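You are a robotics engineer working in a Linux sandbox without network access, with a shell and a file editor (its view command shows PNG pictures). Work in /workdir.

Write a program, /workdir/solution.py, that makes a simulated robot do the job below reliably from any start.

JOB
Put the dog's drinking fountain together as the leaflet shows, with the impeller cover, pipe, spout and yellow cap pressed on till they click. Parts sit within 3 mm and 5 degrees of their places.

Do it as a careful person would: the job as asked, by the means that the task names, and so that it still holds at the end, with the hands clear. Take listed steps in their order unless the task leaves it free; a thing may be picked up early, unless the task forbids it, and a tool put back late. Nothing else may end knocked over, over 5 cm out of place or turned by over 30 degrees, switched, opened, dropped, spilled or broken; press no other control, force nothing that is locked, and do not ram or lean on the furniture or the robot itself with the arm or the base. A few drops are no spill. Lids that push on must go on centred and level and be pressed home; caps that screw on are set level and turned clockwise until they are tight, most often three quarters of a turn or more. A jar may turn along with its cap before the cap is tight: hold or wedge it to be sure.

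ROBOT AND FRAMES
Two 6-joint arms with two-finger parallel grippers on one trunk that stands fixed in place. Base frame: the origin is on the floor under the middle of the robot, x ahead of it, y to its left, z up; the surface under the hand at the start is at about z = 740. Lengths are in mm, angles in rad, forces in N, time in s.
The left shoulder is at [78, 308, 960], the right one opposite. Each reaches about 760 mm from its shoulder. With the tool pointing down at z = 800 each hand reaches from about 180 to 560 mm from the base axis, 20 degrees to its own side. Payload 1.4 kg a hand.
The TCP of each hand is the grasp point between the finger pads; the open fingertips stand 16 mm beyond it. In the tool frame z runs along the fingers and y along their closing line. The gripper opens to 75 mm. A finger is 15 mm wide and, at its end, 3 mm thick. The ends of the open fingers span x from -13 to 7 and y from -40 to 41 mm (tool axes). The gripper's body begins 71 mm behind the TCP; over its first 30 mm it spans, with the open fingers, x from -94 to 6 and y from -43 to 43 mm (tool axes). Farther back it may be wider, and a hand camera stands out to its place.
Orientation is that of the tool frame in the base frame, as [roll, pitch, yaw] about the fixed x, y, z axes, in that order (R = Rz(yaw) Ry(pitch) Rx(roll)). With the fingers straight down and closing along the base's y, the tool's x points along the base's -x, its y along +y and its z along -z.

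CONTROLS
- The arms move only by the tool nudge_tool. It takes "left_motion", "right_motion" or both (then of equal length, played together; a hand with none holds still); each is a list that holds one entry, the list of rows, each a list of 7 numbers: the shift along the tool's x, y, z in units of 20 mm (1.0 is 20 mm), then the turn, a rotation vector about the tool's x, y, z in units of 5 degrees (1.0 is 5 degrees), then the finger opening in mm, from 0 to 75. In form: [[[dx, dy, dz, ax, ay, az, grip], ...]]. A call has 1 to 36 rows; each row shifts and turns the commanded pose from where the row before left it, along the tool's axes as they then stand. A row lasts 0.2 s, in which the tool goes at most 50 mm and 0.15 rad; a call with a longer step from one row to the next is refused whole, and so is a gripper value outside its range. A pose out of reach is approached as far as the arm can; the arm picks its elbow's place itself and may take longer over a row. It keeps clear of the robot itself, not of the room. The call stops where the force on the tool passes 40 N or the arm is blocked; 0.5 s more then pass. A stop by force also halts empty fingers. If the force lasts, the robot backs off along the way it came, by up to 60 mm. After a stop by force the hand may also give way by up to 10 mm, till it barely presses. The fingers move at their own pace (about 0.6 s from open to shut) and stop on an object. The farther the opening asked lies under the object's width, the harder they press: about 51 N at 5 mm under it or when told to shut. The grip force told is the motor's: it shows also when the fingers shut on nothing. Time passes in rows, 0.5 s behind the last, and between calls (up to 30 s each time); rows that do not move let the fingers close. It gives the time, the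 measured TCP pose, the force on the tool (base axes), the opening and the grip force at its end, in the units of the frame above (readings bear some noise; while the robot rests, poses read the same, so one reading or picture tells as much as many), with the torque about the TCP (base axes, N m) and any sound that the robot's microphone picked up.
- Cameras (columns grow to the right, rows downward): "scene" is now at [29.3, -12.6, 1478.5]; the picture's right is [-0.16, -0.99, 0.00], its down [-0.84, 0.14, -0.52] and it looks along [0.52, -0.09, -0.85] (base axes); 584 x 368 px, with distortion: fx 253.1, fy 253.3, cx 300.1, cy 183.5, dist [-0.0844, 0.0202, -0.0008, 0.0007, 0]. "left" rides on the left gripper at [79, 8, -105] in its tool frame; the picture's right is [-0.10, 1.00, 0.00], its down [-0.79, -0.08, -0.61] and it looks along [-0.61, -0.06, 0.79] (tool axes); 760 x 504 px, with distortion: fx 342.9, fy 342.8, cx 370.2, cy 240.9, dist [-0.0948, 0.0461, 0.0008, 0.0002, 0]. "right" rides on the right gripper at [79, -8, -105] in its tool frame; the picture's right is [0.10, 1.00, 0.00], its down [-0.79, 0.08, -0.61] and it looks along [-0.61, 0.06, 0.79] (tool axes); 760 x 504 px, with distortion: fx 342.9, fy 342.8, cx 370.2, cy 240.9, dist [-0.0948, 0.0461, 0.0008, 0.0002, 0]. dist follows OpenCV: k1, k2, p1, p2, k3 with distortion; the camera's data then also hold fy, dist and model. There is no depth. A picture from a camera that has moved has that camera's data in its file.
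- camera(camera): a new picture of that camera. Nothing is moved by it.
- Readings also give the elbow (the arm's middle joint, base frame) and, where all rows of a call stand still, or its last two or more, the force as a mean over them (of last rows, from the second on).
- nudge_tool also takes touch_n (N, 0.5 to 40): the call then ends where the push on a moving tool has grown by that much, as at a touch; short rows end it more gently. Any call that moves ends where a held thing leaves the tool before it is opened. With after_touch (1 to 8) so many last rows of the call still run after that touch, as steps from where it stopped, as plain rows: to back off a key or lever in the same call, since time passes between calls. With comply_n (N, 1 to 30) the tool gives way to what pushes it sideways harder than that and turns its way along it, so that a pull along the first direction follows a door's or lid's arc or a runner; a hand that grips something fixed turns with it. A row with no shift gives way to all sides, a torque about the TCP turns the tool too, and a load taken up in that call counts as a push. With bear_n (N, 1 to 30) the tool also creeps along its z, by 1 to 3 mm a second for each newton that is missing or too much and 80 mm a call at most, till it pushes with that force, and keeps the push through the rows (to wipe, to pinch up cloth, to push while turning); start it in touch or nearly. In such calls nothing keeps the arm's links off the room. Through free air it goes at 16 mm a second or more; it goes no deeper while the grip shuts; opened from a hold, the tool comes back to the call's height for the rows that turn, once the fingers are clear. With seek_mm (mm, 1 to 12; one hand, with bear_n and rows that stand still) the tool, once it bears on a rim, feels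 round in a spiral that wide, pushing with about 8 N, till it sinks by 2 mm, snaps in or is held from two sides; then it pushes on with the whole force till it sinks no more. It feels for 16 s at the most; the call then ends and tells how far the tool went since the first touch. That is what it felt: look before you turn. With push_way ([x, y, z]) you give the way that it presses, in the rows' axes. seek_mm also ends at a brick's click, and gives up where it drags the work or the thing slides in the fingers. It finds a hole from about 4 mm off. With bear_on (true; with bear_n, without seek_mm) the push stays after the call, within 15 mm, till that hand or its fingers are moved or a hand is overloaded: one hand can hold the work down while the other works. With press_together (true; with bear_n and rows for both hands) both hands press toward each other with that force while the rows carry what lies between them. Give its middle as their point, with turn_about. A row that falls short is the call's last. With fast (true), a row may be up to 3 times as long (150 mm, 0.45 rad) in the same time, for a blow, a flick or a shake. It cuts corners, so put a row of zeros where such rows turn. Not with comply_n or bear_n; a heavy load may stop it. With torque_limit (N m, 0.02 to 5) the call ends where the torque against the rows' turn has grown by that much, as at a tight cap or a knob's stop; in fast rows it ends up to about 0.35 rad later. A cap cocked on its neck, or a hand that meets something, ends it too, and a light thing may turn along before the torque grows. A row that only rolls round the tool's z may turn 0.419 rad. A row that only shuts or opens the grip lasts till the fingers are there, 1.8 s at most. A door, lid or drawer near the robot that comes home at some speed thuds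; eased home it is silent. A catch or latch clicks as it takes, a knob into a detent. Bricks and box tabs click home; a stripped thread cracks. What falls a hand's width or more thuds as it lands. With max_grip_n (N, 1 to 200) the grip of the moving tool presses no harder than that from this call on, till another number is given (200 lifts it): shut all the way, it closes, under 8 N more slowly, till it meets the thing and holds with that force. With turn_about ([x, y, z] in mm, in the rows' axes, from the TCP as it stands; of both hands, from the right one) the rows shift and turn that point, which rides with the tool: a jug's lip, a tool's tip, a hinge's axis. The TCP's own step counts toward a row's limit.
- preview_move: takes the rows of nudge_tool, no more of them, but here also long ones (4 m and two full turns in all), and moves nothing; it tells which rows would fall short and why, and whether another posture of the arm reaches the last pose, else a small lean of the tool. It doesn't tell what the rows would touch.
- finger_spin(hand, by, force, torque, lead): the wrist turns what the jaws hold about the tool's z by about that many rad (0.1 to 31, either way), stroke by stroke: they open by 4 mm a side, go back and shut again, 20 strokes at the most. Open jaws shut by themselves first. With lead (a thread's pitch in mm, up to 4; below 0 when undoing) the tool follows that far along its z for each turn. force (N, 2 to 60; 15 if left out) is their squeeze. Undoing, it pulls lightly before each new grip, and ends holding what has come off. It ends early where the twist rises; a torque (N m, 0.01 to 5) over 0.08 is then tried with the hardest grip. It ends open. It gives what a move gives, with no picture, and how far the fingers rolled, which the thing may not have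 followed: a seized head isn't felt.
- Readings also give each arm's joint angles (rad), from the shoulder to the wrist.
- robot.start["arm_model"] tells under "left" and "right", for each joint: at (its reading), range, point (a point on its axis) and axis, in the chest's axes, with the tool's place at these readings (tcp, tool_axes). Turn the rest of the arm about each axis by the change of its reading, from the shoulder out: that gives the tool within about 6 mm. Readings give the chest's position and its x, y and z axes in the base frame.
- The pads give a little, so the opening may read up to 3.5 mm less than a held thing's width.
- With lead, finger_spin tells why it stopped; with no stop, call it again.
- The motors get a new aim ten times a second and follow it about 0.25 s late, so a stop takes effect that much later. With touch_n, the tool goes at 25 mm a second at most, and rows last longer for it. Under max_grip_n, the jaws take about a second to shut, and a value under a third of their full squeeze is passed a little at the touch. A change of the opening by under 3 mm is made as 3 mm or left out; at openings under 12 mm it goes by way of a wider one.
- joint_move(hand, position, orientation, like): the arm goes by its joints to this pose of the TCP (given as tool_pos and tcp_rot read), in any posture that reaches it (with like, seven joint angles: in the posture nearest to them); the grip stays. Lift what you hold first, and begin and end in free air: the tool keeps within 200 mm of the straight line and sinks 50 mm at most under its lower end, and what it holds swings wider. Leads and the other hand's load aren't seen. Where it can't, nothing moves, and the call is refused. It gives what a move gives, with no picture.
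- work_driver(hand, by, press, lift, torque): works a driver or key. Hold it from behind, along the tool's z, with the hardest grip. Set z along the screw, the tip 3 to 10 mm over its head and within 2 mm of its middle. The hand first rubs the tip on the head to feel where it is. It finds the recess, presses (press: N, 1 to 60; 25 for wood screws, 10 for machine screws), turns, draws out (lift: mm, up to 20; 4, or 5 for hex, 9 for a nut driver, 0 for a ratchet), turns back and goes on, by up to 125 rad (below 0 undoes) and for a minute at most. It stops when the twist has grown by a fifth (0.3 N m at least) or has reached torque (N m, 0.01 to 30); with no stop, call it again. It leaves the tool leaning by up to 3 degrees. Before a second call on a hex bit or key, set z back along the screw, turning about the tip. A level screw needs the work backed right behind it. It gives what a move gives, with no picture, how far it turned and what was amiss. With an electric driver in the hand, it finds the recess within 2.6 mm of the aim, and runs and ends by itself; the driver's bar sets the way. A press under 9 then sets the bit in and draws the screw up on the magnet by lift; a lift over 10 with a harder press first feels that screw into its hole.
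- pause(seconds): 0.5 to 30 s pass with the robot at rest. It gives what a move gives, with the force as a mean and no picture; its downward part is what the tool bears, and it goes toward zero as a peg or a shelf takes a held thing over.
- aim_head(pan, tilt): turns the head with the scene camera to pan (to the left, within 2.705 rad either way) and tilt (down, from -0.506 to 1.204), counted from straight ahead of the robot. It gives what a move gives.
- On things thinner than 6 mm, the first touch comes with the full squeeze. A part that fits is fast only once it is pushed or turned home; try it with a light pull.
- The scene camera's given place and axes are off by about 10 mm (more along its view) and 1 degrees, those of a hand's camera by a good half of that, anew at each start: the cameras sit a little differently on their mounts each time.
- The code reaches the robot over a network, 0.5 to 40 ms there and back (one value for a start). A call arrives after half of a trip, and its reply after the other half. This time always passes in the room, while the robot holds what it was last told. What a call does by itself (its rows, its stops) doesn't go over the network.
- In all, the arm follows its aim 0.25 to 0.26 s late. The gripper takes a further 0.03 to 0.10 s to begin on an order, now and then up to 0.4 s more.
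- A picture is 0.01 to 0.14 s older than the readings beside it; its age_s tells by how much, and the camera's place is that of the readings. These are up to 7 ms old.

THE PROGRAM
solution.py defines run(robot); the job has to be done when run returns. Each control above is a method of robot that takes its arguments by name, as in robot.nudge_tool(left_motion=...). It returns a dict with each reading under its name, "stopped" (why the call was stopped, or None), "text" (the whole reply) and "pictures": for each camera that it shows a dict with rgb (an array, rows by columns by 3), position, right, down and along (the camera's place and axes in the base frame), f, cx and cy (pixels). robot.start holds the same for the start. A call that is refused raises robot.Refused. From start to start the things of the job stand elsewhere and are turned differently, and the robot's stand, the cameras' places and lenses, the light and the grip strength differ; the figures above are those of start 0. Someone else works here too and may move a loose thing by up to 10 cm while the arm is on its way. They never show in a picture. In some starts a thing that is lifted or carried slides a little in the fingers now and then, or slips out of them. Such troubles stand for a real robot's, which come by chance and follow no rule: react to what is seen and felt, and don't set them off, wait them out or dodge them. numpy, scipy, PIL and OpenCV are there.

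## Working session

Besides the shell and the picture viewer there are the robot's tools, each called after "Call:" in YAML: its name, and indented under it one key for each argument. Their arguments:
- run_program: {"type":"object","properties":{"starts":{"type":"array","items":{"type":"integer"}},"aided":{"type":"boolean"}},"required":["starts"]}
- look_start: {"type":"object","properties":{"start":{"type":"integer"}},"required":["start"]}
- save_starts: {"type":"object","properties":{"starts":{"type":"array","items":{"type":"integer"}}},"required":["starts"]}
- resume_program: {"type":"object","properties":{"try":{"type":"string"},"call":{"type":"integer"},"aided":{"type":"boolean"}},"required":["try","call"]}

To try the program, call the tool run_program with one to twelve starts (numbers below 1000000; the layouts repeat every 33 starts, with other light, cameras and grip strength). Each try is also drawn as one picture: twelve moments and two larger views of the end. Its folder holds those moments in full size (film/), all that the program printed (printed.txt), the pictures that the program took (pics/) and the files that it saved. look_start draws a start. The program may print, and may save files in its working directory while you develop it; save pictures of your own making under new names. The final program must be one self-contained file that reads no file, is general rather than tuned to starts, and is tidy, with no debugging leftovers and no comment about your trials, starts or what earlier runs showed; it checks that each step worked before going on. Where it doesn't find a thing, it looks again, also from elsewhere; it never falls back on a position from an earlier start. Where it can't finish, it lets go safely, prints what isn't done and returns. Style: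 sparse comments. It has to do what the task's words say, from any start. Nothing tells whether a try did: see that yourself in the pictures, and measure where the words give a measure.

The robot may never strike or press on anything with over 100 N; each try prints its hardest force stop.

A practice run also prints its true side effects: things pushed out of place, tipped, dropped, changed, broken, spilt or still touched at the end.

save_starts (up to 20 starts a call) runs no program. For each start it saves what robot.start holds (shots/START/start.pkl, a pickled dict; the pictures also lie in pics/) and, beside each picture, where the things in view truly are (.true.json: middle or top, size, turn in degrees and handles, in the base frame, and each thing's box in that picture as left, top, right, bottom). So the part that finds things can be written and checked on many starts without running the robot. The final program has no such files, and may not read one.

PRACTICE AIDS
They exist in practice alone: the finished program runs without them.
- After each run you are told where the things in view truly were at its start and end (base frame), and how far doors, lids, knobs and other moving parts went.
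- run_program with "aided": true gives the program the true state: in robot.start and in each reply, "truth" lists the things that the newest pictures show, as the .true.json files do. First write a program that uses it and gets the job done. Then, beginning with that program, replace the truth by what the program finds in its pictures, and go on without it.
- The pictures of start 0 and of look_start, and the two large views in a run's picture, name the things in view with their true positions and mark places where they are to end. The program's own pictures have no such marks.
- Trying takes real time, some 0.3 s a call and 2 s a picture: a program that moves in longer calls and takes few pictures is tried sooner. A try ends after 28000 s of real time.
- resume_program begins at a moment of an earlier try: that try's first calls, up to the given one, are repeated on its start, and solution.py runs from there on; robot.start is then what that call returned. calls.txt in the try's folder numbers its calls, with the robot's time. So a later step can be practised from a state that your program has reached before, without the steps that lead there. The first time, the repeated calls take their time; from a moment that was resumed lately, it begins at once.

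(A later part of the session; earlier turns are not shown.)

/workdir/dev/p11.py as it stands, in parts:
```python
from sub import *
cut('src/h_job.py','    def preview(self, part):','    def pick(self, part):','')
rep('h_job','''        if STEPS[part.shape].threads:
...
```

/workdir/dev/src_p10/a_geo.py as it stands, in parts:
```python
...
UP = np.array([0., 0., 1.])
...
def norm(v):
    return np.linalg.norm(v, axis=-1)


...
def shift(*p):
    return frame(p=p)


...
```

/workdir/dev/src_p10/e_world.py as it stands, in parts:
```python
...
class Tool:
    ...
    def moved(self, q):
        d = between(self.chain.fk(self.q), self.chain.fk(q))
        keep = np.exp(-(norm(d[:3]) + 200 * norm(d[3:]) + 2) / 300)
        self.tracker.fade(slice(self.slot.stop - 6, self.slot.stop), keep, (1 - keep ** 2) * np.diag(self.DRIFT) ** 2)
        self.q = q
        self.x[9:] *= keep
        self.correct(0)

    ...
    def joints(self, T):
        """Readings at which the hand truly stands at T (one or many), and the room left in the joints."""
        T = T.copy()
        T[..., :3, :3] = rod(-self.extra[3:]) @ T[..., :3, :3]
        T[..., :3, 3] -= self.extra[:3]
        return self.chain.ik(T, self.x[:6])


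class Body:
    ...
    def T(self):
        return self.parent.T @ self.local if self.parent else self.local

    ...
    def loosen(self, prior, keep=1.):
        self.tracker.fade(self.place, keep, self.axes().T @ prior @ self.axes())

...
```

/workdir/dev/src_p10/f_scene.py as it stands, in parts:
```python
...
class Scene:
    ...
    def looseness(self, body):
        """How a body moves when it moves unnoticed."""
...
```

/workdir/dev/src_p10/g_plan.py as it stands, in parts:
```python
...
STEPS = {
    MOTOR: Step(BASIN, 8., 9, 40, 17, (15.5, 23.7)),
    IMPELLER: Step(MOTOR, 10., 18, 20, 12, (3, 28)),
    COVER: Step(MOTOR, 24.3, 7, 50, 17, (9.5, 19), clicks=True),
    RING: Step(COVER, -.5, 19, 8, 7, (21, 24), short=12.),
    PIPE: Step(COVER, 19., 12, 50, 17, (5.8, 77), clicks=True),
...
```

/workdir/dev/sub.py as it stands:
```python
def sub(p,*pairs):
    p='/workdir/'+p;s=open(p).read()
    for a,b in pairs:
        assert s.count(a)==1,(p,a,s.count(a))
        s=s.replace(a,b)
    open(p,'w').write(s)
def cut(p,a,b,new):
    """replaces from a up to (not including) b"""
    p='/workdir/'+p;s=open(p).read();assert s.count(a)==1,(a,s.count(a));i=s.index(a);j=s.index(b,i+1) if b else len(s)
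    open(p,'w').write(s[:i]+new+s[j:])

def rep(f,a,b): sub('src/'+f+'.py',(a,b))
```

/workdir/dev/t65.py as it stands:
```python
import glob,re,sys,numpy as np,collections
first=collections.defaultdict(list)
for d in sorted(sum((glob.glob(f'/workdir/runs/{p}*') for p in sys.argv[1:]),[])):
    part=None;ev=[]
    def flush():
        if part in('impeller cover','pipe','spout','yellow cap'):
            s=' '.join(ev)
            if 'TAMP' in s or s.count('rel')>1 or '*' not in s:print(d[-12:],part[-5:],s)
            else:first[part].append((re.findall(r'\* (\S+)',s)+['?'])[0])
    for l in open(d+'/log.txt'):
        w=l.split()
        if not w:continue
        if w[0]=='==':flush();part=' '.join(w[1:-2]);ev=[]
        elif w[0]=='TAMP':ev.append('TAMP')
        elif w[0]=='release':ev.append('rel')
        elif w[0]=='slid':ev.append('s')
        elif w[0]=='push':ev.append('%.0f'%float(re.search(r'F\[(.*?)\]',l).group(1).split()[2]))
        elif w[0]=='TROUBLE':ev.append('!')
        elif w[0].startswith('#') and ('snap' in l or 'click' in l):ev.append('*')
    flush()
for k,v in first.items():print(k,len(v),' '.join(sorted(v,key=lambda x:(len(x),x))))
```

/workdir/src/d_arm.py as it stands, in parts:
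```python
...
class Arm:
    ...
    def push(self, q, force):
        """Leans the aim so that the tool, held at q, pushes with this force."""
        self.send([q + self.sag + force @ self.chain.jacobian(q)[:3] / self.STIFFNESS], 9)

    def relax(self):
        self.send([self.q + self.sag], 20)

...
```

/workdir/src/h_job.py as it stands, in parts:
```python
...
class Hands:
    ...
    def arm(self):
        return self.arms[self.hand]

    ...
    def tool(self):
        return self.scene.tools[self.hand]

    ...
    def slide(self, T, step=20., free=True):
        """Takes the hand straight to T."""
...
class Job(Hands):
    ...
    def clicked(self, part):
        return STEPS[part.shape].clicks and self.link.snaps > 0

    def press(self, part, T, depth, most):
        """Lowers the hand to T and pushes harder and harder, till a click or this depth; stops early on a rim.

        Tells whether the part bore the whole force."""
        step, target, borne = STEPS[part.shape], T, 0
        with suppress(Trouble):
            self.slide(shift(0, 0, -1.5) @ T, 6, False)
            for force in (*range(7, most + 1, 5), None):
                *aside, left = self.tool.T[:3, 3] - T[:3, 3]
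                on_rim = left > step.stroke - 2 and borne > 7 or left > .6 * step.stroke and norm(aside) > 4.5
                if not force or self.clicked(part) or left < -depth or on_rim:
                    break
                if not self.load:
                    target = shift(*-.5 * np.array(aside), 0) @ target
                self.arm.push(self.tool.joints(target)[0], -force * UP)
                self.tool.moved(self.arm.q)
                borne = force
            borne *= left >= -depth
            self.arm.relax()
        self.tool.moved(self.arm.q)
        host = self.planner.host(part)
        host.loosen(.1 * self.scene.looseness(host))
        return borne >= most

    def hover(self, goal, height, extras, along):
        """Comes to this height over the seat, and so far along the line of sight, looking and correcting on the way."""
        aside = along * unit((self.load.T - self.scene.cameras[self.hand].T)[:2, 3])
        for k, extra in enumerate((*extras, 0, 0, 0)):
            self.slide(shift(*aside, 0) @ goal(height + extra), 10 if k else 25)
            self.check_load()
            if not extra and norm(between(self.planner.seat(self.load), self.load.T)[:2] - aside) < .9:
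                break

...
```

```bash
cd /workdir && python3 dev/t65.py 02 030 | cut -c1-220; cat runs/02[1-9]_*/printed.txt runs/030_*/printed.txt | cut -c1-150 | sort | uniq -c
```

```text
020_start100 cover s 8 13 16 rel TAMP s 8 11 16 20 25 TAMP s 6 10 16 20 25
020_start100 spout s 7 12 rel TAMP s 8 13 * 16
020_start104 cover s rel s 8 * 11 rel
020_start106 cover s 5 10 rel TAMP s 7 9 * 13
020_start113 pipe s s s s s s s rel s * 8 rel
020_start114 spout s 8 12 s rel s 7 13 * 16 rel
s/020_start2 spout s 6 11 16 rel TAMP s 8 10 * 16
021_start132 w cap s 6 12 rel TAMP s 8 10 * 17
021_start135 cover s 7 12 16 rel TAMP s 7 11 * 17
021_start145 cover s 7 11 rel TAMP s 8 12 * 14
021_start147 cover s 7 12 15 rel TAMP s 6 * 10
021_start148 pipe s 9 9 14 rel TAMP s 6 8 * 16
021_start153 cover s 8 12 17 rel TAMP s 6 10 * 16
021_start153 w cap s s 6 12 rel TAMP s 5 * 11
021_start155 cover s 8 12 rel TAMP s 6 12 * 16
021_start155 w cap s 7 10 rel TAMP s 6 9 * 13
      1 50.5 50 49.5/2.1 STOP 49.5/1.4 49.5/2.2 49.5/1.3 49.5/1.6 68.2/0.1 68.2/0.0
      1 51.8 12 51.9/9.7 50.3/1.7 STOP 50.3/1.1 50.3/1.5 50.3/1.4 68.2/0.1 68.2/0.1
      1 51.8 3 52.3/0.1 p52.3/0.1 52.3/0.1 52.3/0.1 52.3/0.1 STOP 52.3/0.0 68.2/0.3 68.2/0.4
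      1 51.8 3 65.5/1.9 p65.5/2.2 53.0/4.3 52.3/0.2 STOP 52.3/0.1 STOP 52.3/0.1 68.2/0.1 68.2/0.1
      1 51.8 50 51.5/0.9 STOP 51.5/0.8 51.5/1.3 51.5/0.8 51.5/1.1 67.5/0.0 67.5/0.0
      1 51.8 50 51.9/1.1 51.9/1.0 STOP 51.9/0.7 51.9/0.9 52.3/1.6 67.9/0.1 67.9/0.0
      1 51.8 50 52.3/2.5 p52.3/1.9 51.9/0.7 STOP 51.9/0.9 51.9/0.7 51.9/0.5 67.9/0.0 67.9/0.0
      1 53 50 53.0/0.3 53.0/0.1 53.0/0.1 53.0/0.1 53.0/0.0 68.2/0.1 68.2/0.0
      1 ERR KeyError('right') None
      1 Stopped (filter plate: it does not go home). Not put on: filter plate, carbon filter, carbon filter, dish, spout, yellow cap
      1 Stopped (spout: it has moved). Not put on: spout, yellow cap
      1 The pipe looks home and was pressed hard, but its click was not made out.
      1 [  2.9  -2.4 -29.6] [-1.9, 1.7, 4.3] 30.1 5.1 None [('motor', [556.0, -76.0, 762.0], 1), ('plate', [558.0, -77.0, 841.0], 2), (' dish', [533.0, -462.0
      1 [  5.1  -4.  -36.8] [-0.4, 0.3, 4.8] 29.6 5.2 None [('motor', [499.0, -133.0, 763.0], 5), ('plate', [503.0, -139.0, 843.0], 1), (' dish', [454.0, -561
      1 [ 0.6 -0.8 -2.5] [0.5, 0.3, 0.6] 29.9 5.5 None [('motor', [499.0, -132.0, 762.0], 1), ('plate', [500.0, -135.0, 874.0], 2), (' dish', [454.0, -561.0, 
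      1 [ 2.9  1.8 -5.7] [-0.8, 1.0, 10.3] 35.7 6.2 None [('motor', [465.0, -41.0, 762.0], 1), ('plate', [465.0, -41.0, 818.0], 0), (' dish', [467.0, -40.0, 8
      1 [-0.2  0.   0. ] [0.6, 1.6, -0.4] 35.7 6.3 None [('motor', [464.0, -41.0, 762.0], 0), ('plate', [464.0, -41.0, 818.0], 0), (' dish', [465.0, -40.0, 87
      1 [-0.4 -0.9 -0.9] [-0.7, 0.8, -0.1] 29.9 6.7 None [('motor', [555.0, -75.0, 762.0], 0), ('plate', [555.0, -76.0, 866.0], 0), (' dish', [533.0, -462.0, Traceback (most recent call last):
  File "/workdir/dev/t65.py", line 10, in <module>
    for l in open(d+'/log.txt'):
             ~~~~^^^^^^^^^^^^^^
FileNotFoundError: [Errno 2] No such file or directory: '/workdir/runs/022_start135/log.txt'
```

```bash
cd /workdir && python3 dev/t65.py 023 024 025 030 | cut -c1-200; grep -n "TAMP" -A16 runs/030_start212/log.txt | grep -v "look\|plan" | cut -c1-150 | head -60
```

```text
023_start160 cover s 7 11 18 rel TAMP s 6 * 11
023_start162 cover s 8 12 rel TAMP s 6 10 * 14
023_start162 pipe s 7 12 s 8 13 rel TAMP s 8 13 * 18
023_start173 w cap s rel s rel s rel s 5 11 * 16 rel
023_start174 pipe s 8 12 17 rel TAMP s 5 11 16 * 20
023_start175 pipe s s s s s s s rel s 12 18 s 10 17 s 12 16 s 13 18 s 12 17 s 14 7 * rel
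023_start188 spout s 6 11 14 rel TAMP s 8 12 * 14
024_start173 pipe s 7 11 rel TAMP s 7 12 16 * 20
024_start173 w cap s rel s rel s 7 15 s 6 12 * 16 rel
024_start184 spout s 5 10 14 rel TAMP s 4 10 * 14
024_start184 w cap s rel s rel s 7 * 8 rel
024_start193 pipe s 5 11 16 rel TAMP s 8 13 * 15
024_start195 cover s 7 12 s 13 16 s 7 13 rel TAMP s 7 10 * 14
024_start195 pipe s 4 9 rel TAMP s 8 11 * 14
024_start197 cover s 6 12 15 rel TAMP s 6 11 * 16
025_start198 w cap s 6 10 rel TAMP s 4 12 * 17
025_start199 spout s 6 11 rel TAMP s 4 8 * 16
025_start199 w cap s 3 rel TAMP s 5 12 * 14
025_start202 cover s 8 11 rel TAMP s 6 11 * 16
025_start203 cover s 8 9 17 rel TAMP s 6 11 * 14
025_start203 w cap s 5 12 rel TAMP s 4 8 * 14
025_start204 pipe s 12 15 19 s 12 15 19 s s s 11 13 ! s s rel s 8 12 * 17 rel
025_start205 cover s 7 9 rel TAMP s 6 * 10
025_start211 cover s 7 12 rel TAMP s 7 11 * 16
030_start113 pipe s s s s s s s rel s * 7 rel
030_start113 w cap s 5 11 rel TAMP s 9 12 * 17
030_start175 pipe s 10 14 19 s s s s s s rel s 10 18 s 10 15 s 13 18 s 11 16 s 12 16 s 14 17 s rel s 9 14 * 19 rel
030_start182 cover s 9 14 18 rel TAMP s 7 * 13
030_start182 spout s 6 10 16 rel TAMP s 6 10 * 16
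030_start205 spout s s 4 rel TAMP s 6 9 13 * 18
030_start205 w cap s 7 8 rel TAMP s 6 10 * 15
030_start212 pipe s rel TAMP s 8 8 17 19 ! TAMP !
030_start212 spout s 5 s 7 s 5 s s 6 s 8 s rel s 6 rel TAMP s 7 12 16 22 25 TAMP s 7 10 15 s rel TAMP s 6 10 16 22 TAMP s 4 12 18 20 ! ! s 8 s 4 s 8 s 5 s 7 s 5 rel s 5 s 7 s 7 s 4 s 6 s 6 rel !
030_start213 spout s 9 14 16 rel TAMP s 6 14 * 16
030_start216 cover s 6 11 16 rel TAMP s 5 10 * 14
030_start222 pipe s 9 18 19 s 10 14 22 s 6 9 15 rel TAMP s 6 12 15 * 18
impeller cover 38 11 11 11 11 11 12 12 12 12 12 12 12 12 12 12 12 13 13 13 13 14 14 14 15 15 16 16 16 16 16 16 16 16 17 17 17 18 19
pipe 37 ! 6 6 6 7 8 8 8 8 8 8 8 9 s 12 14 14 15 16 16 16 16 17 17 17 17 17 17 17 17 17 17 17 18 18 18 18
spout 40 14 14 15 15 15 15 15 16 16 16 16 16 16 16 16 16 16 17 17 17 17 17 17 17 17 17 17 17 17 17 18 18 18 18 18 18 18 18 19 19
yellow cap 38 8 9 9 10 10 10 11 11 13 13 14 14 14 14 14 14 15 15 15 15 15 15 15 16 16 16 16 16 16 16 16 16 17 17 17 17 18 rel
111: TAMP #159 t189
115-  slid #168 t202 F[1.1 0.7 0.3] miss [ 0.7 -0.2  2.3]
116-  push [-0. -0. -7.] #169 t203 F[ 0.4 -0.6  7.5]
117-  push [ -0.  -0. -12.] #170 t204 F[-5.7 -2.5  8.2]
118-  push [ -0.  -0. -17.] #171 t206 F[ 1.6  1.3 16.6]
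119-  push [ -0.  -0. -22.] #172 t207 F[ 1.1  0.6 19.1]
120-  #173 {'stopped': 'stopped in row 3 (right hand): the arm was blocked; the commanded pose is now the measured one'}
121- TROUBLE stopped in row 3 (right hand): the arm was blocked; the commanded pose is now the measured one #173 t208
123: TAMP #175 t209
124- STOPS #176 t210 [-0.3 -2.2  7.9 -5.4 -0.2 -0.1] [-153.6  153.6]
125- STOPS #178 t212 [ 0.7  1.1 -9.1  6.1  1.2  0.1] [-153.6  153.6]
126- TROUBLE the arm was held up #179 t213
127- STOPS #181 t216 [ 0.2  0.5 -6.6  4.4  0.5  0.1] [-153.6  153.6]
129- recapture pipe [553.4 -78.3 832.8] t1.9 s0.77 true[ 1.6  3.3 -1.8] t0
130- OK #183 t217 pipe [553.4 -78.3 832.8] t1.9 s0.77 true[ 1.6  3.3 -1.8] t0 [-1.  -0.6  3.1] 81/78 TRUE r1 z1 t0
131-== filter plate #183 t217
137- settle plate [549.7 338.3 761.4] t0.3 s0.57 true[ 0.3  0.7 -0.4] t0
--
402: TAMP #567 t586
406-  slid #575 t590 F[ 0.4 -0.8  0.4] miss [ 1.   0.3 -0.7]
407-  push [-0. -0. -7.] #576 t592 F[1.2 0.  6.8]
408-  push [ -0.  -0. -12.] #577 t593 F[ 2.1  0.7 11.5]
409-  push [ -0.  -0. -17.] #578 t594 F[-1.4 -0.7 16.2]
410-  push [ -0.  -0. -22.] #579 t595 F[-2.1 -1.6 21.5]
411-  push [ -0.  -0. -27.] #580 t596 F[-4.9 -1.2 25.4]
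412-  relax #581 t598 F[2.3 1.5 1.5]
414: TAMP #583 t599
418-  slid #591 t604 F[5.9 2.7 0.8] miss [ 1.5 -0.6  0.9]
419-  push [-0. -0. -7.] #592 t605 F[3.2 1.9 6.8]
420-  push [ -0.  -0. -12.] #593 t606 F[-2.  -1.6  9.9]
421-  push [ -0.  -0. -17.] #594 t608 F[-6.  -1.9 15. ]
422-  relax #595 t609 F[-5.1 -1.9  1.2]
426- settle spout [553.8 -75.7 867. ] t1.2 s0.79 true[ 0.2  0.7 -1. ] t0
430- took #605 t623 w50.6
--
441: TAMP #621 t633
445-  slid #630 t645 F[-0.6  0.2  0.9] miss [ 0.1 -0.1  1.5]
446-  push [-0. -0. -7.] #631 t646 F[-5.3 -2.7  6.1]
447-  push [ -0.  -0. -12.] #632 t648 F[-3.2 -1.1 10.3]
448-  push [ -0.  -0. -17.] #633 t649 F[-3.6 -0.8 15.9]
449-  push [ -0.  -0. -22.] #634 t650 F[-6.4 -3.1 21.6]
450-  relax #635 t652 F[-4.6 -1.5  0.2]
452: TAMP #637 t653
456-  slid #645 t658 F[ 0.7 -0.1 -0.2] miss [1.3 0.8 2.8]
457-  push [-0. -0. -7.] #646 t659 F[-6.1 -3.3  3.7]
458-  push [ -0.  -0. -12.] #647 t661 F[ 4.3  2.4 12.3]
459-  push [ -0.  -0. -17.] #648 t662 F[ 1.6 -0.1 17.5]
460-  push [ -0.  -0. -22.] #649 t663 F[-5.7 -2.  20.3]
461-  relax #650 t665 F[-7.1 -4.4 -2. ]
465- settle spout [566.6 -72.3 880.4] t2.8 s0.73 true[ -9.6  -3.7 -14.4] t0
468- find spout [566.7 -72.3 880.5] t2.9 s0.73 MISS1 true[ -9.7  -3.7 -14.5] t0
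```

```bash
cd /workdir && cat > dev/p11b.py <<'E'
from sub import *
cut('src/h_job.py','        step, target, borne = STEPS','    def hover(self','''        step, target, force, borne = STEPS[part.shape], T, 0, False
        with suppress(Trouble):
            self.slide(shift(0, 0, -1.5) @ T, 6, False)
            while True:
                *aside, left = self.tool.T[:3, 3] - T[:3, 3]
                on_rim = left > step.stroke - 2 and force > 7 or left > .6 * step.stroke and norm(aside) > 4.5
                if force >= most or self.clicked(part) or left < -depth or on_rim:
                    break
                if not self.load:
                    target = shift(*-.5 * np.array(aside), 0) @ target
                force = max(force + 5, 7)
                self.arm.push(self.tool.joints(target)[0], -force * UP)
                self.tool.moved(self.arm.q)
            borne = force >= most and left >= -depth
            self.arm.relax()
        self.tool.moved(self.arm.q)
        host = self.planner.host(part)
        host.loosen(.1 * self.scene.looseness(host))
        return borne

''')
E
cd dev && python3 p11b.py && cd .. && bash dev/build.sh && awk 'length>120' src/*.py; python3 -c "import solution"
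```

```text
2046 solution.py
```

Call:
run_program:
  starts: [212,113,175,205,222,226,227,228,229,230,231,232]
  aided: true

```text
start 212: the program ran to its end; ended at 683 s after 437 calls; force stops 0; side effects: none; picture: runs/031_start212/film.png
truly, at the start (base frame, mm): fountain basin middle [556.0, -76.0, 786.0], turned -91.0 degrees; pump motor middle [350.0, 127.0, 760.0], turned -116.0 degrees; pump impeller middle [447.0, 74.0, 763.0], turned 89.0 degrees; foam ring middle [361.0, -346.0, 761.0], turned 22.0 degrees; filter plate middle [550.0, 339.0, 761.0], turned 35.0 degrees; carbon filter middle [550.0, 170.0, 758.0], turned 109.0 degrees; carbon filter middle [356.0, 226.0, 756.0], turned 49.0 degrees; drinking dish middle [532.0, -462.0, 762.0], turned -142.0 degrees; impeller cover middle [520.0, 98.0, 764.0], turned -90.0 degrees; riser pipe middle [585.0, 97.0, 788.0], turned -90.0 degrees; dome spout middle [515.0, -233.0, 761.0], turned 112.0 degrees; spout cap middle [409.0, -314.0, 757.0], turned 6.0 degrees; drying board middle [486.0, 208.0, 744.0], turned -90.0 degrees; drying board middle [501.0, -390.0, 744.0], turned -70.0 degrees
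truly, at the end (base frame, mm): fountain basin middle [556.0, -76.0, 786.0], turned -91.0 degrees; pump motor middle [556.0, -75.0, 762.0], turned -174.0 degrees; foam ring middle [567.0, -70.0, 794.0], turned 63.0 degrees; filter plate middle [550.0, 339.0, 761.0], turned 35.0 degrees; carbon filter middle [550.0, 170.0, 758.0], turned 109.0 degrees; carbon filter middle [355.0, 226.0, 756.0], turned 49.0 degrees; drinking dish middle [532.0, -462.0, 762.0], turned -142.0 degrees; impeller cover middle [556.0, -75.0, 788.0], turned -96.0 degrees; riser pipe middle [585.0, 97.0, 788.0], turned -90.0 degrees; dome spout middle [515.0, -233.0, 761.0], turned 112.0 degrees; spout cap middle [409.0, -314.0, 757.0], turned 6.0 degrees; drying board middle [501.0, -390.0, 744.0], turned -70.0 degrees; drying board middle [486.0, 208.0, 744.0], turned -90.0 degrees
Stopped (foam ring: it is not to be seen). Not put on: foam ring, pipe, filter plate, carbon filter, carbon filter, dish, spout, yellow cap
The impeller cover was put on, but is no longer seen in its place.

start 113: the program ran to its end; ended at 392 s after 383 calls; force stops 0; side effects: none; picture: runs/031_start113/film.png
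truly, at the start (base frame, mm): fountain basin middle [556.0, -75.0, 786.0], turned -91.0 degrees; pump motor middle [350.0, 127.0, 760.0], turned -116.0 degrees; pump impeller middle [447.0, 74.0, 763.0], turned 89.0 degrees; foam ring middle [362.0, -345.0, 761.0], turned 22.0 degrees; filter plate middle [550.0, 340.0, 761.0], turned 35.0 degrees; carbon filter middle [550.0, 171.0, 758.0], turned 109.0 degrees; carbon filter middle [355.0, 226.0, 756.0], turned 49.0 degrees; drinking dish middle [533.0, -462.0, 762.0], turned -142.0 degrees; impeller cover middle [520.0, 98.0, 764.0], turned -90.0 degrees; riser pipe middle [585.0, 97.0, 788.0], turned -90.0 degrees; dome spout middle [515.0, -233.0, 761.0], turned 112.0 degrees; spout cap middle [410.0, -313.0, 757.0], turned 6.0 degrees; drying board middle [486.0, 208.0, 744.0], turned -90.0 degrees; drying board middle [501.0, -390.0, 744.0], turned -70.0 degrees
truly, at the end (base frame, mm): fountain basin middle [556.0, -75.0, 786.0], turned -91.0 degrees; filter plate middle [556.0, -75.0, 818.0], turned 3.0 degrees; carbon filter middle [609.0, -72.0, 819.0], turned 47.0 degrees; drinking dish middle [556.0, -75.0, 839.0], turned -91.0 degrees; riser pipe middle [556.0, -74.0, 830.0], turned -98.0 degrees; dome spout middle [556.0, -74.0, 870.0], turned 57.0 degrees; spout cap middle [556.0, -74.0, 884.0], turned 31.0 degrees; drying board middle [501.0, -390.0, 744.0], turned -70.0 degrees; drying board middle [486.0, 208.0, 744.0], turned -90.0 degrees

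start 175: the program ran to its end; ended at 348 s after 360 calls; force stops 0; side effects: none; picture: runs/031_start175/film.png
truly, at the start (base frame, mm): fountain basin middle [498.0, -131.0, 786.0], turned -102.0 degrees; pump motor middle [346.0, 52.0, 763.0], turned 130.0 degrees; pump impeller middle [411.0, 61.0, 763.0], turned -86.0 degrees; foam ring middle [360.0, -357.0, 760.0], turned 105.0 degrees; filter plate middle [525.0, 221.0, 761.0], turned -86.0 degrees; carbon filter middle [366.0, 267.0, 758.0], turned -172.0 degrees; carbon filter middle [379.0, 168.0, 758.0], turned 170.0 degrees; drinking dish middle [454.0, -561.0, 762.0], turned 160.0 degrees; impeller cover middle [471.0, 65.0, 764.0], turned -86.0 degrees; riser pipe middle [536.0, 69.0, 788.0], turned -86.0 degrees; dome spout middle [444.0, -380.0, 763.0], turned -97.0 degrees; spout cap middle [507.0, -383.0, 757.0], turned -169.0 degrees; drying board middle [429.0, 173.0, 744.0], turned -86.0 degrees; drying board middle [480.0, -477.0, 744.0], turned -87.0 degrees; leaflet middle [738.0, -147.0, 873.0], turned -91.0 degrees
truly, at the end (base frame, mm): fountain basin middle [498.0, -131.0, 786.0], turned -102.0 degrees; filter plate middle [498.0, -131.0, 818.0], turned -109.0 degrees; drinking dish middle [498.0, -132.0, 839.0], turned -148.0 degrees; riser pipe middle [499.0, -132.0, 830.0], turned -114.0 degrees; dome spout middle [499.0, -132.0, 870.0], turned -63.0 degrees; spout cap middle [499.0, -132.0, 884.0], turned -141.0 degrees; drying board middle [480.0, -477.0, 744.0], turned -87.0 degrees; drying board middle [429.0, 173.0, 744.0], turned -86.0 degrees

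start 205: the program ran to its end; ended at 419 s after 408 calls; force stops 0; side effects: none; picture: runs/031_start205/film.png
truly, at the start (base frame, mm): fountain basin middle [440.0, -65.0, 786.0], turned -91.0 degrees; pump motor middle [319.0, 142.0, 763.0], turned 0.0 degrees; pump impeller middle [353.0, 90.0, 763.0], turned 76.0 degrees; foam ring middle [370.0, -228.0, 760.0], turned -151.0 degrees; filter plate middle [502.0, 255.0, 761.0], turned -170.0 degrees; carbon filter middle [299.0, 328.0, 757.0], turned -143.0 degrees; carbon filter middle [336.0, 245.0, 758.0], turned -96.0 degrees; drinking dish middle [506.0, -421.0, 761.0], turned 94.0 degrees; impeller cover middle [410.0, 76.0, 764.0], turned -91.0 degrees; riser pipe middle [475.0, 74.0, 788.0], turned -91.0 degrees; dome spout middle [521.0, -261.0, 761.0], turned -119.0 degrees; spout cap middle [280.0, -333.0, 757.0], turned 83.0 degrees; drying board middle [378.0, 187.0, 744.0], turned -91.0 degrees; drying board middle [389.0, -370.0, 744.0], turned -90.0 degrees; leaflet middle [679.0, -85.0, 873.0], turned -90.0 degrees
truly, at the end (base frame, mm): fountain basin middle [440.0, -66.0, 786.0], turned -91.0 degrees; filter plate middle [439.0, -66.0, 818.0], turned 139.0 degrees; carbon filter middle [400.0, -32.0, 819.0], turned 95.0 degrees; carbon filter middle [478.0, -101.0, 819.0], turned -113.0 degrees; drinking dish middle [440.0, -66.0, 839.0], turned 135.0 degrees; riser pipe middle [440.0, -66.0, 830.0], turned -94.0 degrees; dome spout middle [440.0, -66.0, 870.0], turned -94.0 degrees; spout cap middle [440.0, -66.0, 884.0], turned 83.0 degrees; drying board middle [389.0, -370.0, 744.0], turned -90.0 degrees; drying board middle [378.0, 187.0,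 744.0], turned -91.0 degrees

start 222: the program ran to its end; ended at 405 s after 391 calls; force stops 0; side effects: none; picture: runs/031_start222/film.png
truly, at the start (base frame, mm): fountain basin middle [408.0, -91.0, 786.0], turned -84.0 degrees; pump motor middle [279.0, 113.0, 760.0], turned 100.0 degrees; pump impeller middle [339.0, 127.0, 763.0], turned 0.0 degrees; foam ring middle [297.0, -333.0, 761.0], turned -173.0 degrees; filter plate middle [494.0, 331.0, 761.0], turned 141.0 degrees; carbon filter middle [310.0, 294.0, 758.0], turned -89.0 degrees; carbon filter middle [293.0, 218.0, 758.0], turned -107.0 degrees; drinking dish middle [501.0, -440.0, 762.0], turned 17.0 degrees; impeller cover middle [404.0, 72.0, 764.0], turned 60.0 degrees; riser pipe middle [514.0, 97.0, 788.0], turned -89.0 degrees; dome spout middle [434.0, -283.0, 763.0], turned 120.0 degrees; spout cap middle [312.0, -429.0, 757.0], turned 158.0 degrees; drying board middle [412.0, 205.0, 744.0], turned -89.0 degrees; drying board middle [399.0, -423.0, 744.0], turned -74.0 degrees
truly, at the end (base frame, mm): fountain basin middle [408.0, -91.0, 786.0], turned -84.0 degrees; filter plate middle [408.0, -90.0, 818.0], turned 88.0 degrees; carbon filter middle [410.0, -38.0, 819.0], turned 157.0 degrees; drinking dish middle [408.0, -91.0, 839.0], turned 53.0 degrees; riser pipe middle [408.0, -91.0, 830.0], turned -112.0 degrees; dome spout middle [408.0, -91.0, 870.0], turned 179.0 degrees; spout cap middle [408.0, -91.0, 884.0], turned -132.0 degrees; drying board middle [399.0, -423.0, 744.0], turned -74.0 degrees; drying board middle [412.0, 205.0, 744.0], turned -89.0 degrees

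start 226: the program ran to its end; ended at 472 s after 435 calls; force stops 0; side effects: none; picture: runs/031_start226/film.png
truly, at the start (base frame, mm): fountain basin middle [451.0, -72.0, 786.0], turned -96.0 degrees; pump motor middle [305.0, 150.0, 763.0], turned -93.0 degrees; pump impeller middle [362.0, 96.0, 763.0], turned -91.0 degrees; foam ring middle [333.0, -238.0, 759.0], turned -162.0 degrees; filter plate middle [514.0, 262.0, 761.0], turned -77.0 degrees; carbon filter middle [269.0, 311.0, 758.0], turned 23.0 degrees; carbon filter middle [360.0, 219.0, 758.0], turned -138.0 degrees; drinking dish middle [501.0, -473.0, 760.0], turned -48.0 degrees; impeller cover middle [436.0, 73.0, 764.0], turned -178.0 degrees; riser pipe middle [487.0, 93.0, 788.0], turned -91.0 degrees; dome spout middle [296.0, -388.0, 763.0], turned 163.0 degrees; spout cap middle [469.0, -301.0, 757.0], turned -141.0 degrees; drying board middle [389.0, 205.0, 744.0], turned -91.0 degrees; drying board middle [402.0, -376.0, 744.0], turned -84.0 degrees; leaflet middle [684.0, -92.0, 873.0], turned -94.0 degrees
truly, at the end (base frame, mm): fountain basin middle [451.0, -72.0, 786.0], turned -96.0 degrees; filter plate middle [451.0, -72.0, 818.0], turned -108.0 degrees; carbon filter middle [436.0, -122.0, 819.0], turned -48.0 degrees; carbon filter middle [468.0, -23.0, 819.0], turned -153.0 degrees; drinking dish middle [451.0, -72.0, 839.0], turned 13.0 degrees; dome spout middle [451.0, -72.0, 870.0], turned -139.0 degrees; spout cap middle [451.0, -72.0, 884.0], turned -123.0 degrees; drying board middle [402.0, -376.0, 744.0], turned -84.0 degrees; drying board middle [389.0, 205.0, 744.0], turned -91.0 degrees

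start 227: the program ran to its end; ended at 377 s after 365 calls; force stops 0; side effects: none; picture: runs/031_start227/film.png
truly, at the start (base frame, mm): fountain basin middle [383.0, -25.0, 786.0], turned -83.0 degrees; pump motor middle [291.0, 183.0, 763.0], turned 165.0 degrees; pump impeller middle [320.0, 125.0, 763.0], turned 61.0 degrees; foam ring middle [288.0, -259.0, 760.0], turned -116.0 degrees; filter plate middle [485.0, 378.0, 761.0], turned -129.0 degrees; carbon filter middle [259.0, 383.0, 756.0], turned -51.0 degrees; carbon filter middle [298.0, 250.0, 758.0], turned -86.0 degrees; drinking dish middle [511.0, -418.0, 760.0], turned 121.0 degrees; impeller cover middle [432.0, 193.0, 764.0], turned 175.0 degrees; riser pipe middle [505.0, 153.0, 788.0], turned -86.0 degrees; dome spout middle [508.0, -207.0, 763.0], turned -61.0 degrees; spout cap middle [419.0, -227.0, 757.0], turned -131.0 degrees; drying board middle [398.0, 256.0, 744.0], turned -86.0 degrees; drying board middle [417.0, -324.0, 744.0], turned -91.0 degrees; leaflet middle [693.0, -44.0, 873.0], turned -98.0 degrees
truly, at the end (base frame, mm): fountain basin middle [383.0, -25.0, 786.0], turned -83.0 degrees; filter plate middle [384.0, -26.0, 818.0], turned 176.0 degrees; carbon filter middle [332.0, -22.0, 819.0], turned -28.0 degrees; carbon filter middle [436.0, -30.0, 819.0], turned -97.0 degrees; drinking dish middle [383.0, -26.0, 839.0], turned -155.0 degrees; riser pipe middle [383.0, -25.0, 830.0], turned 149.0 degrees; dome spout middle [383.0, -25.0, 870.0], turned -97.0 degrees; spout cap middle [383.0, -25.0, 884.0], turned -138.0 degrees; drying board middle [417.0, -324.0, 744.0], turned -91.0 degrees; drying board middle [398.0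, 256.0, 744.0], turned -86.0 degrees

start 228: the program ran to its end; ended at 418 s after 392 calls; force stops 0; side effects: none; picture: runs/031_start228/film.png
truly, at the start (base frame, mm): fountain basin middle [449.0, -93.0, 786.0], turned 176.0 degrees; pump motor middle [388.0, 104.0, 763.0], turned -89.0 degrees; pump impeller middle [458.0, 101.0, 763.0], turned -89.0 degrees; foam ring middle [406.0, -252.0, 761.0], turned -3.0 degrees; filter plate middle [547.0, 293.0, 761.0], turned 24.0 degrees; carbon filter middle [364.0, 336.0, 758.0], turned -25.0 degrees; carbon filter middle [381.0, 162.0, 758.0], turned 10.0 degrees; drinking dish middle [501.0, -481.0, 762.0], turned -1.0 degrees; impeller cover middle [518.0, 102.0, 764.0], turned -89.0 degrees; riser pipe middle [583.0, 103.0, 788.0], turned -89.0 degrees; dome spout middle [570.0, -257.0, 763.0], turned 133.0 degrees; spout cap middle [549.0, -345.0, 757.0], turned 87.0 degrees; drying board middle [480.0, 211.0, 744.0], turned -89.0 degrees; drying board middle [505.0, -376.0, 744.0], turned -87.0 degrees
truly, at the end (base frame, mm): fountain basin middle [449.0, -93.0, 786.0], turned 176.0 degrees; filter plate middle [449.0, -93.0, 818.0], turned -28.0 degrees; carbon filter middle [404.0, -69.0, 819.0], turned -90.0 degrees; carbon filter middle [496.0, -118.0, 819.0], turned -41.0 degrees; drinking dish middle [450.0, -93.0, 839.0], turned 41.0 degrees; riser pipe middle [450.0, -93.0, 830.0], turned -116.0 degrees; dome spout middle [449.0, -93.0, 870.0], turned 157.0 degrees; spout cap middle [449.0, -93.0, 884.0], turned 129.0 degrees; drying board middle [505.0, -376.0, 744.0], turned -87.0 degrees; drying board middle [480.0, 211.0, 744.0], turned -89.0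 degrees

start 229: the program ran to its end; ended at 522 s after 482 calls; force stops 0; side effects: none; picture: runs/031_start229/film.png
truly, at the start (base frame, mm): fountain basin middle [468.0, -38.0, 786.0], turned 92.0 degrees; pump motor middle [465.0, 202.0, 763.0], turned -169.0 degrees; pump impeller middle [418.0, 186.0, 763.0], turned -78.0 degrees; foam ring middle [421.0, -222.0, 761.0], turned -175.0 degrees; filter plate middle [487.0, 353.0, 761.0], turned -163.0 degrees; carbon filter middle [330.0, 323.0, 758.0], turned 30.0 degrees; carbon filter middle [339.0, 225.0, 758.0], turned -96.0 degrees; drinking dish middle [491.0, -443.0, 760.0], turned 73.0 degrees; impeller cover middle [505.0, 130.0, 760.0], turned -172.0 degrees; riser pipe middle [555.0, 173.0, 788.0], turned -84.0 degrees; dome spout middle [301.0, -214.0, 761.0], turned -177.0 degrees; spout cap middle [331.0, -306.0, 757.0], turned 163.0 degrees; drying board middle [434.0, -329.0, 744.0], turned -90.0 degrees; drying board middle [444.0, 272.0, 744.0], turned -84.0 degrees; leaflet middle [716.0, 6.0, 873.0], turned -96.0 degrees
truly, at the end (base frame, mm): fountain basin middle [469.0, -37.0, 786.0], turned 93.0 degrees; filter plate middle [468.0, -37.0, 818.0], turned 150.0 degrees; carbon filter middle [422.0, -11.0, 819.0], turned -27.0 degrees; carbon filter middle [513.0, -62.0, 819.0], turned -100.0 degrees; drinking dish middle [468.0, -37.0, 839.0], turned 140.0 degrees; riser pipe middle [469.0, -37.0, 830.0], turned -100.0 degrees; dome spout middle [469.0, -37.0, 870.0], turned 119.0 degrees; spout cap middle [469.0, -37.0, 884.0], turned -169.0 degrees; drying board middle [434.0, -329.0, 744.0], turned -90.0 degrees; drying board middle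 [444.0, 272.0, 744.0], turned -84.0 degrees

start 230: the program ran to its end; ended at 406 s after 362 calls; force stops 0; side effects: none; picture: runs/031_start230/film.png
truly, at the start (base frame, mm): fountain basin middle [457.0, -111.0, 786.0], turned -172.0 degrees; pump motor middle [448.0, 87.0, 763.0], turned 3.0 degrees; pump impeller middle [430.0, 241.0, 763.0], turned -175.0 degrees; foam ring middle [381.0, -362.0, 760.0], turned 37.0 degrees; filter plate middle [593.0, 275.0, 761.0], turned -165.0 degrees; carbon filter middle [421.0, 173.0, 758.0], turned 37.0 degrees; carbon filter middle [538.0, 66.0, 758.0], turned 17.0 degrees; drinking dish middle [612.0, -458.0, 760.0], turned -26.0 degrees; impeller cover middle [392.0, 80.0, 764.0], turned 112.0 degrees; riser pipe middle [589.0, 72.0, 788.0], turned -88.0 degrees; dome spout middle [604.0, -276.0, 763.0], turned -89.0 degrees; spout cap middle [524.0, -291.0, 757.0], turned -127.0 degrees; drying board middle [511.0, -383.0, 744.0], turned -89.0 degrees; drying board middle [485.0, 178.0, 744.0], turned -88.0 degrees
truly, at the end (base frame, mm): fountain basin middle [457.0, -111.0, 786.0], turned -172.0 degrees; filter plate middle [458.0, -111.0, 818.0], turned 153.0 degrees; carbon filter middle [504.0, -136.0, 819.0], turned 32.0 degrees; carbon filter middle [412.0, -88.0, 819.0], turned -3.0 degrees; drinking dish middle [457.0, -110.0, 839.0], turned 9.0 degrees; riser pipe middle [458.0, -111.0, 830.0], turned -108.0 degrees; dome spout middle [458.0, -111.0, 870.0], turned -81.0 degrees; spout cap middle [458.0, -111.0, 884.0], turned -91.0 degrees; drying board middle [511.0, -383.0, 744.0], turned -89.0 degrees; drying board middle [485.0, 178.0, 744.0], turned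 -88.0 degrees

start 231: the program ran to its end; ended at 425 s after 407 calls; force stops 0; side effects: none; picture: runs/031_start231/film.png
truly, at the start (base frame, mm): fountain basin middle [507.0, -131.0, 786.0], turned 164.0 degrees; pump motor middle [379.0, 74.0, 763.0], turned 5.0 degrees; pump impeller middle [376.0, 177.0, 763.0], turned 167.0 degrees; foam ring middle [433.0, -373.0, 761.0], turned -26.0 degrees; filter plate middle [579.0, 255.0, 761.0], turned -89.0 degrees; carbon filter middle [365.0, 269.0, 755.0], turned -129.0 degrees; carbon filter middle [440.0, 157.0, 758.0], turned -91.0 degrees; drinking dish middle [525.0, -552.0, 762.0], turned -17.0 degrees; impeller cover middle [530.0, 45.0, 764.0], turned -91.0 degrees; riser pipe middle [595.0, 44.0, 788.0], turned -91.0 degrees; dome spout middle [587.0, -329.0, 763.0], turned -91.0 degrees; spout cap middle [554.0, -402.0, 757.0], turned 168.0 degrees; drying board middle [491.0, -433.0, 744.0], turned -91.0 degrees; drying board middle [497.0, 156.0, 744.0], turned -91.0 degrees
truly, at the end (base frame, mm): fountain basin middle [507.0, -131.0, 786.0], turned 164.0 degrees; carbon filter middle [481.0, -176.0, 819.0], turned -169.0 degrees; drinking dish middle [508.0, -132.0, 839.0], turned 28.0 degrees; dome spout middle [508.0, -131.0, 870.0], turned -62.0 degrees; spout cap middle [508.0, -131.0, 884.0], turned -163.0 degrees; drying board middle [491.0, -433.0, 744.0], turned -91.0 degrees; drying board middle [497.0, 156.0, 744.0], turned -91.0 degrees

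start 232: the program ran to its end; ended at 383 s after 366 calls; force stops 0; side effects: none; picture: runs/031_start232/film.png
truly, at the start (base frame, mm): fountain basin middle [516.0, -87.0, 786.0], turned 70.0 degrees; pump motor middle [361.0, 129.0, 763.0], turned -172.0 degrees; pump impeller middle [410.0, 109.0, 763.0], turned -91.0 degrees; foam ring middle [401.0, -284.0, 761.0], turned 149.0 degrees; filter plate middle [551.0, 298.0, 761.0], turned -67.0 degrees; carbon filter middle [378.0, 301.0, 758.0], turned -92.0 degrees; carbon filter middle [375.0, 211.0, 758.0], turned -92.0 degrees; drinking dish middle [577.0, -459.0, 760.0], turned -96.0 degrees; impeller cover middle [521.0, 98.0, 764.0], turned -178.0 degrees; riser pipe middle [571.0, 95.0, 788.0], turned -92.0 degrees; dome spout middle [612.0, -291.0, 761.0], turned 68.0 degrees; spout cap middle [365.0, -383.0, 757.0], turned -60.0 degrees; drying board middle [475.0, 208.0, 744.0], turned -92.0 degrees; drying board middle [480.0, -375.0, 744.0], turned -89.0 degrees
truly, at the end (base frame, mm): fountain basin middle [516.0, -87.0, 786.0], turned 70.0 degrees; filter plate middle [517.0, -87.0, 818.0], turned -97.0 degrees; carbon filter middle [523.0, -35.0, 819.0], turned -133.0 degrees; drinking dish middle [517.0, -87.0, 839.0], turned -47.0 degrees; riser pipe middle [517.0, -87.0, 830.0], turned -108.0 degrees; dome spout middle [517.0, -87.0, 870.0], turned 82.0 degrees; spout cap middle [517.0, -87.0, 884.0], turned -15.0 degrees; drying board middle [480.0, -375.0, 744.0], turned -89.0 degrees; drying board middle [475.0, 208.0, 744.0], turned -92.0 degrees
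```

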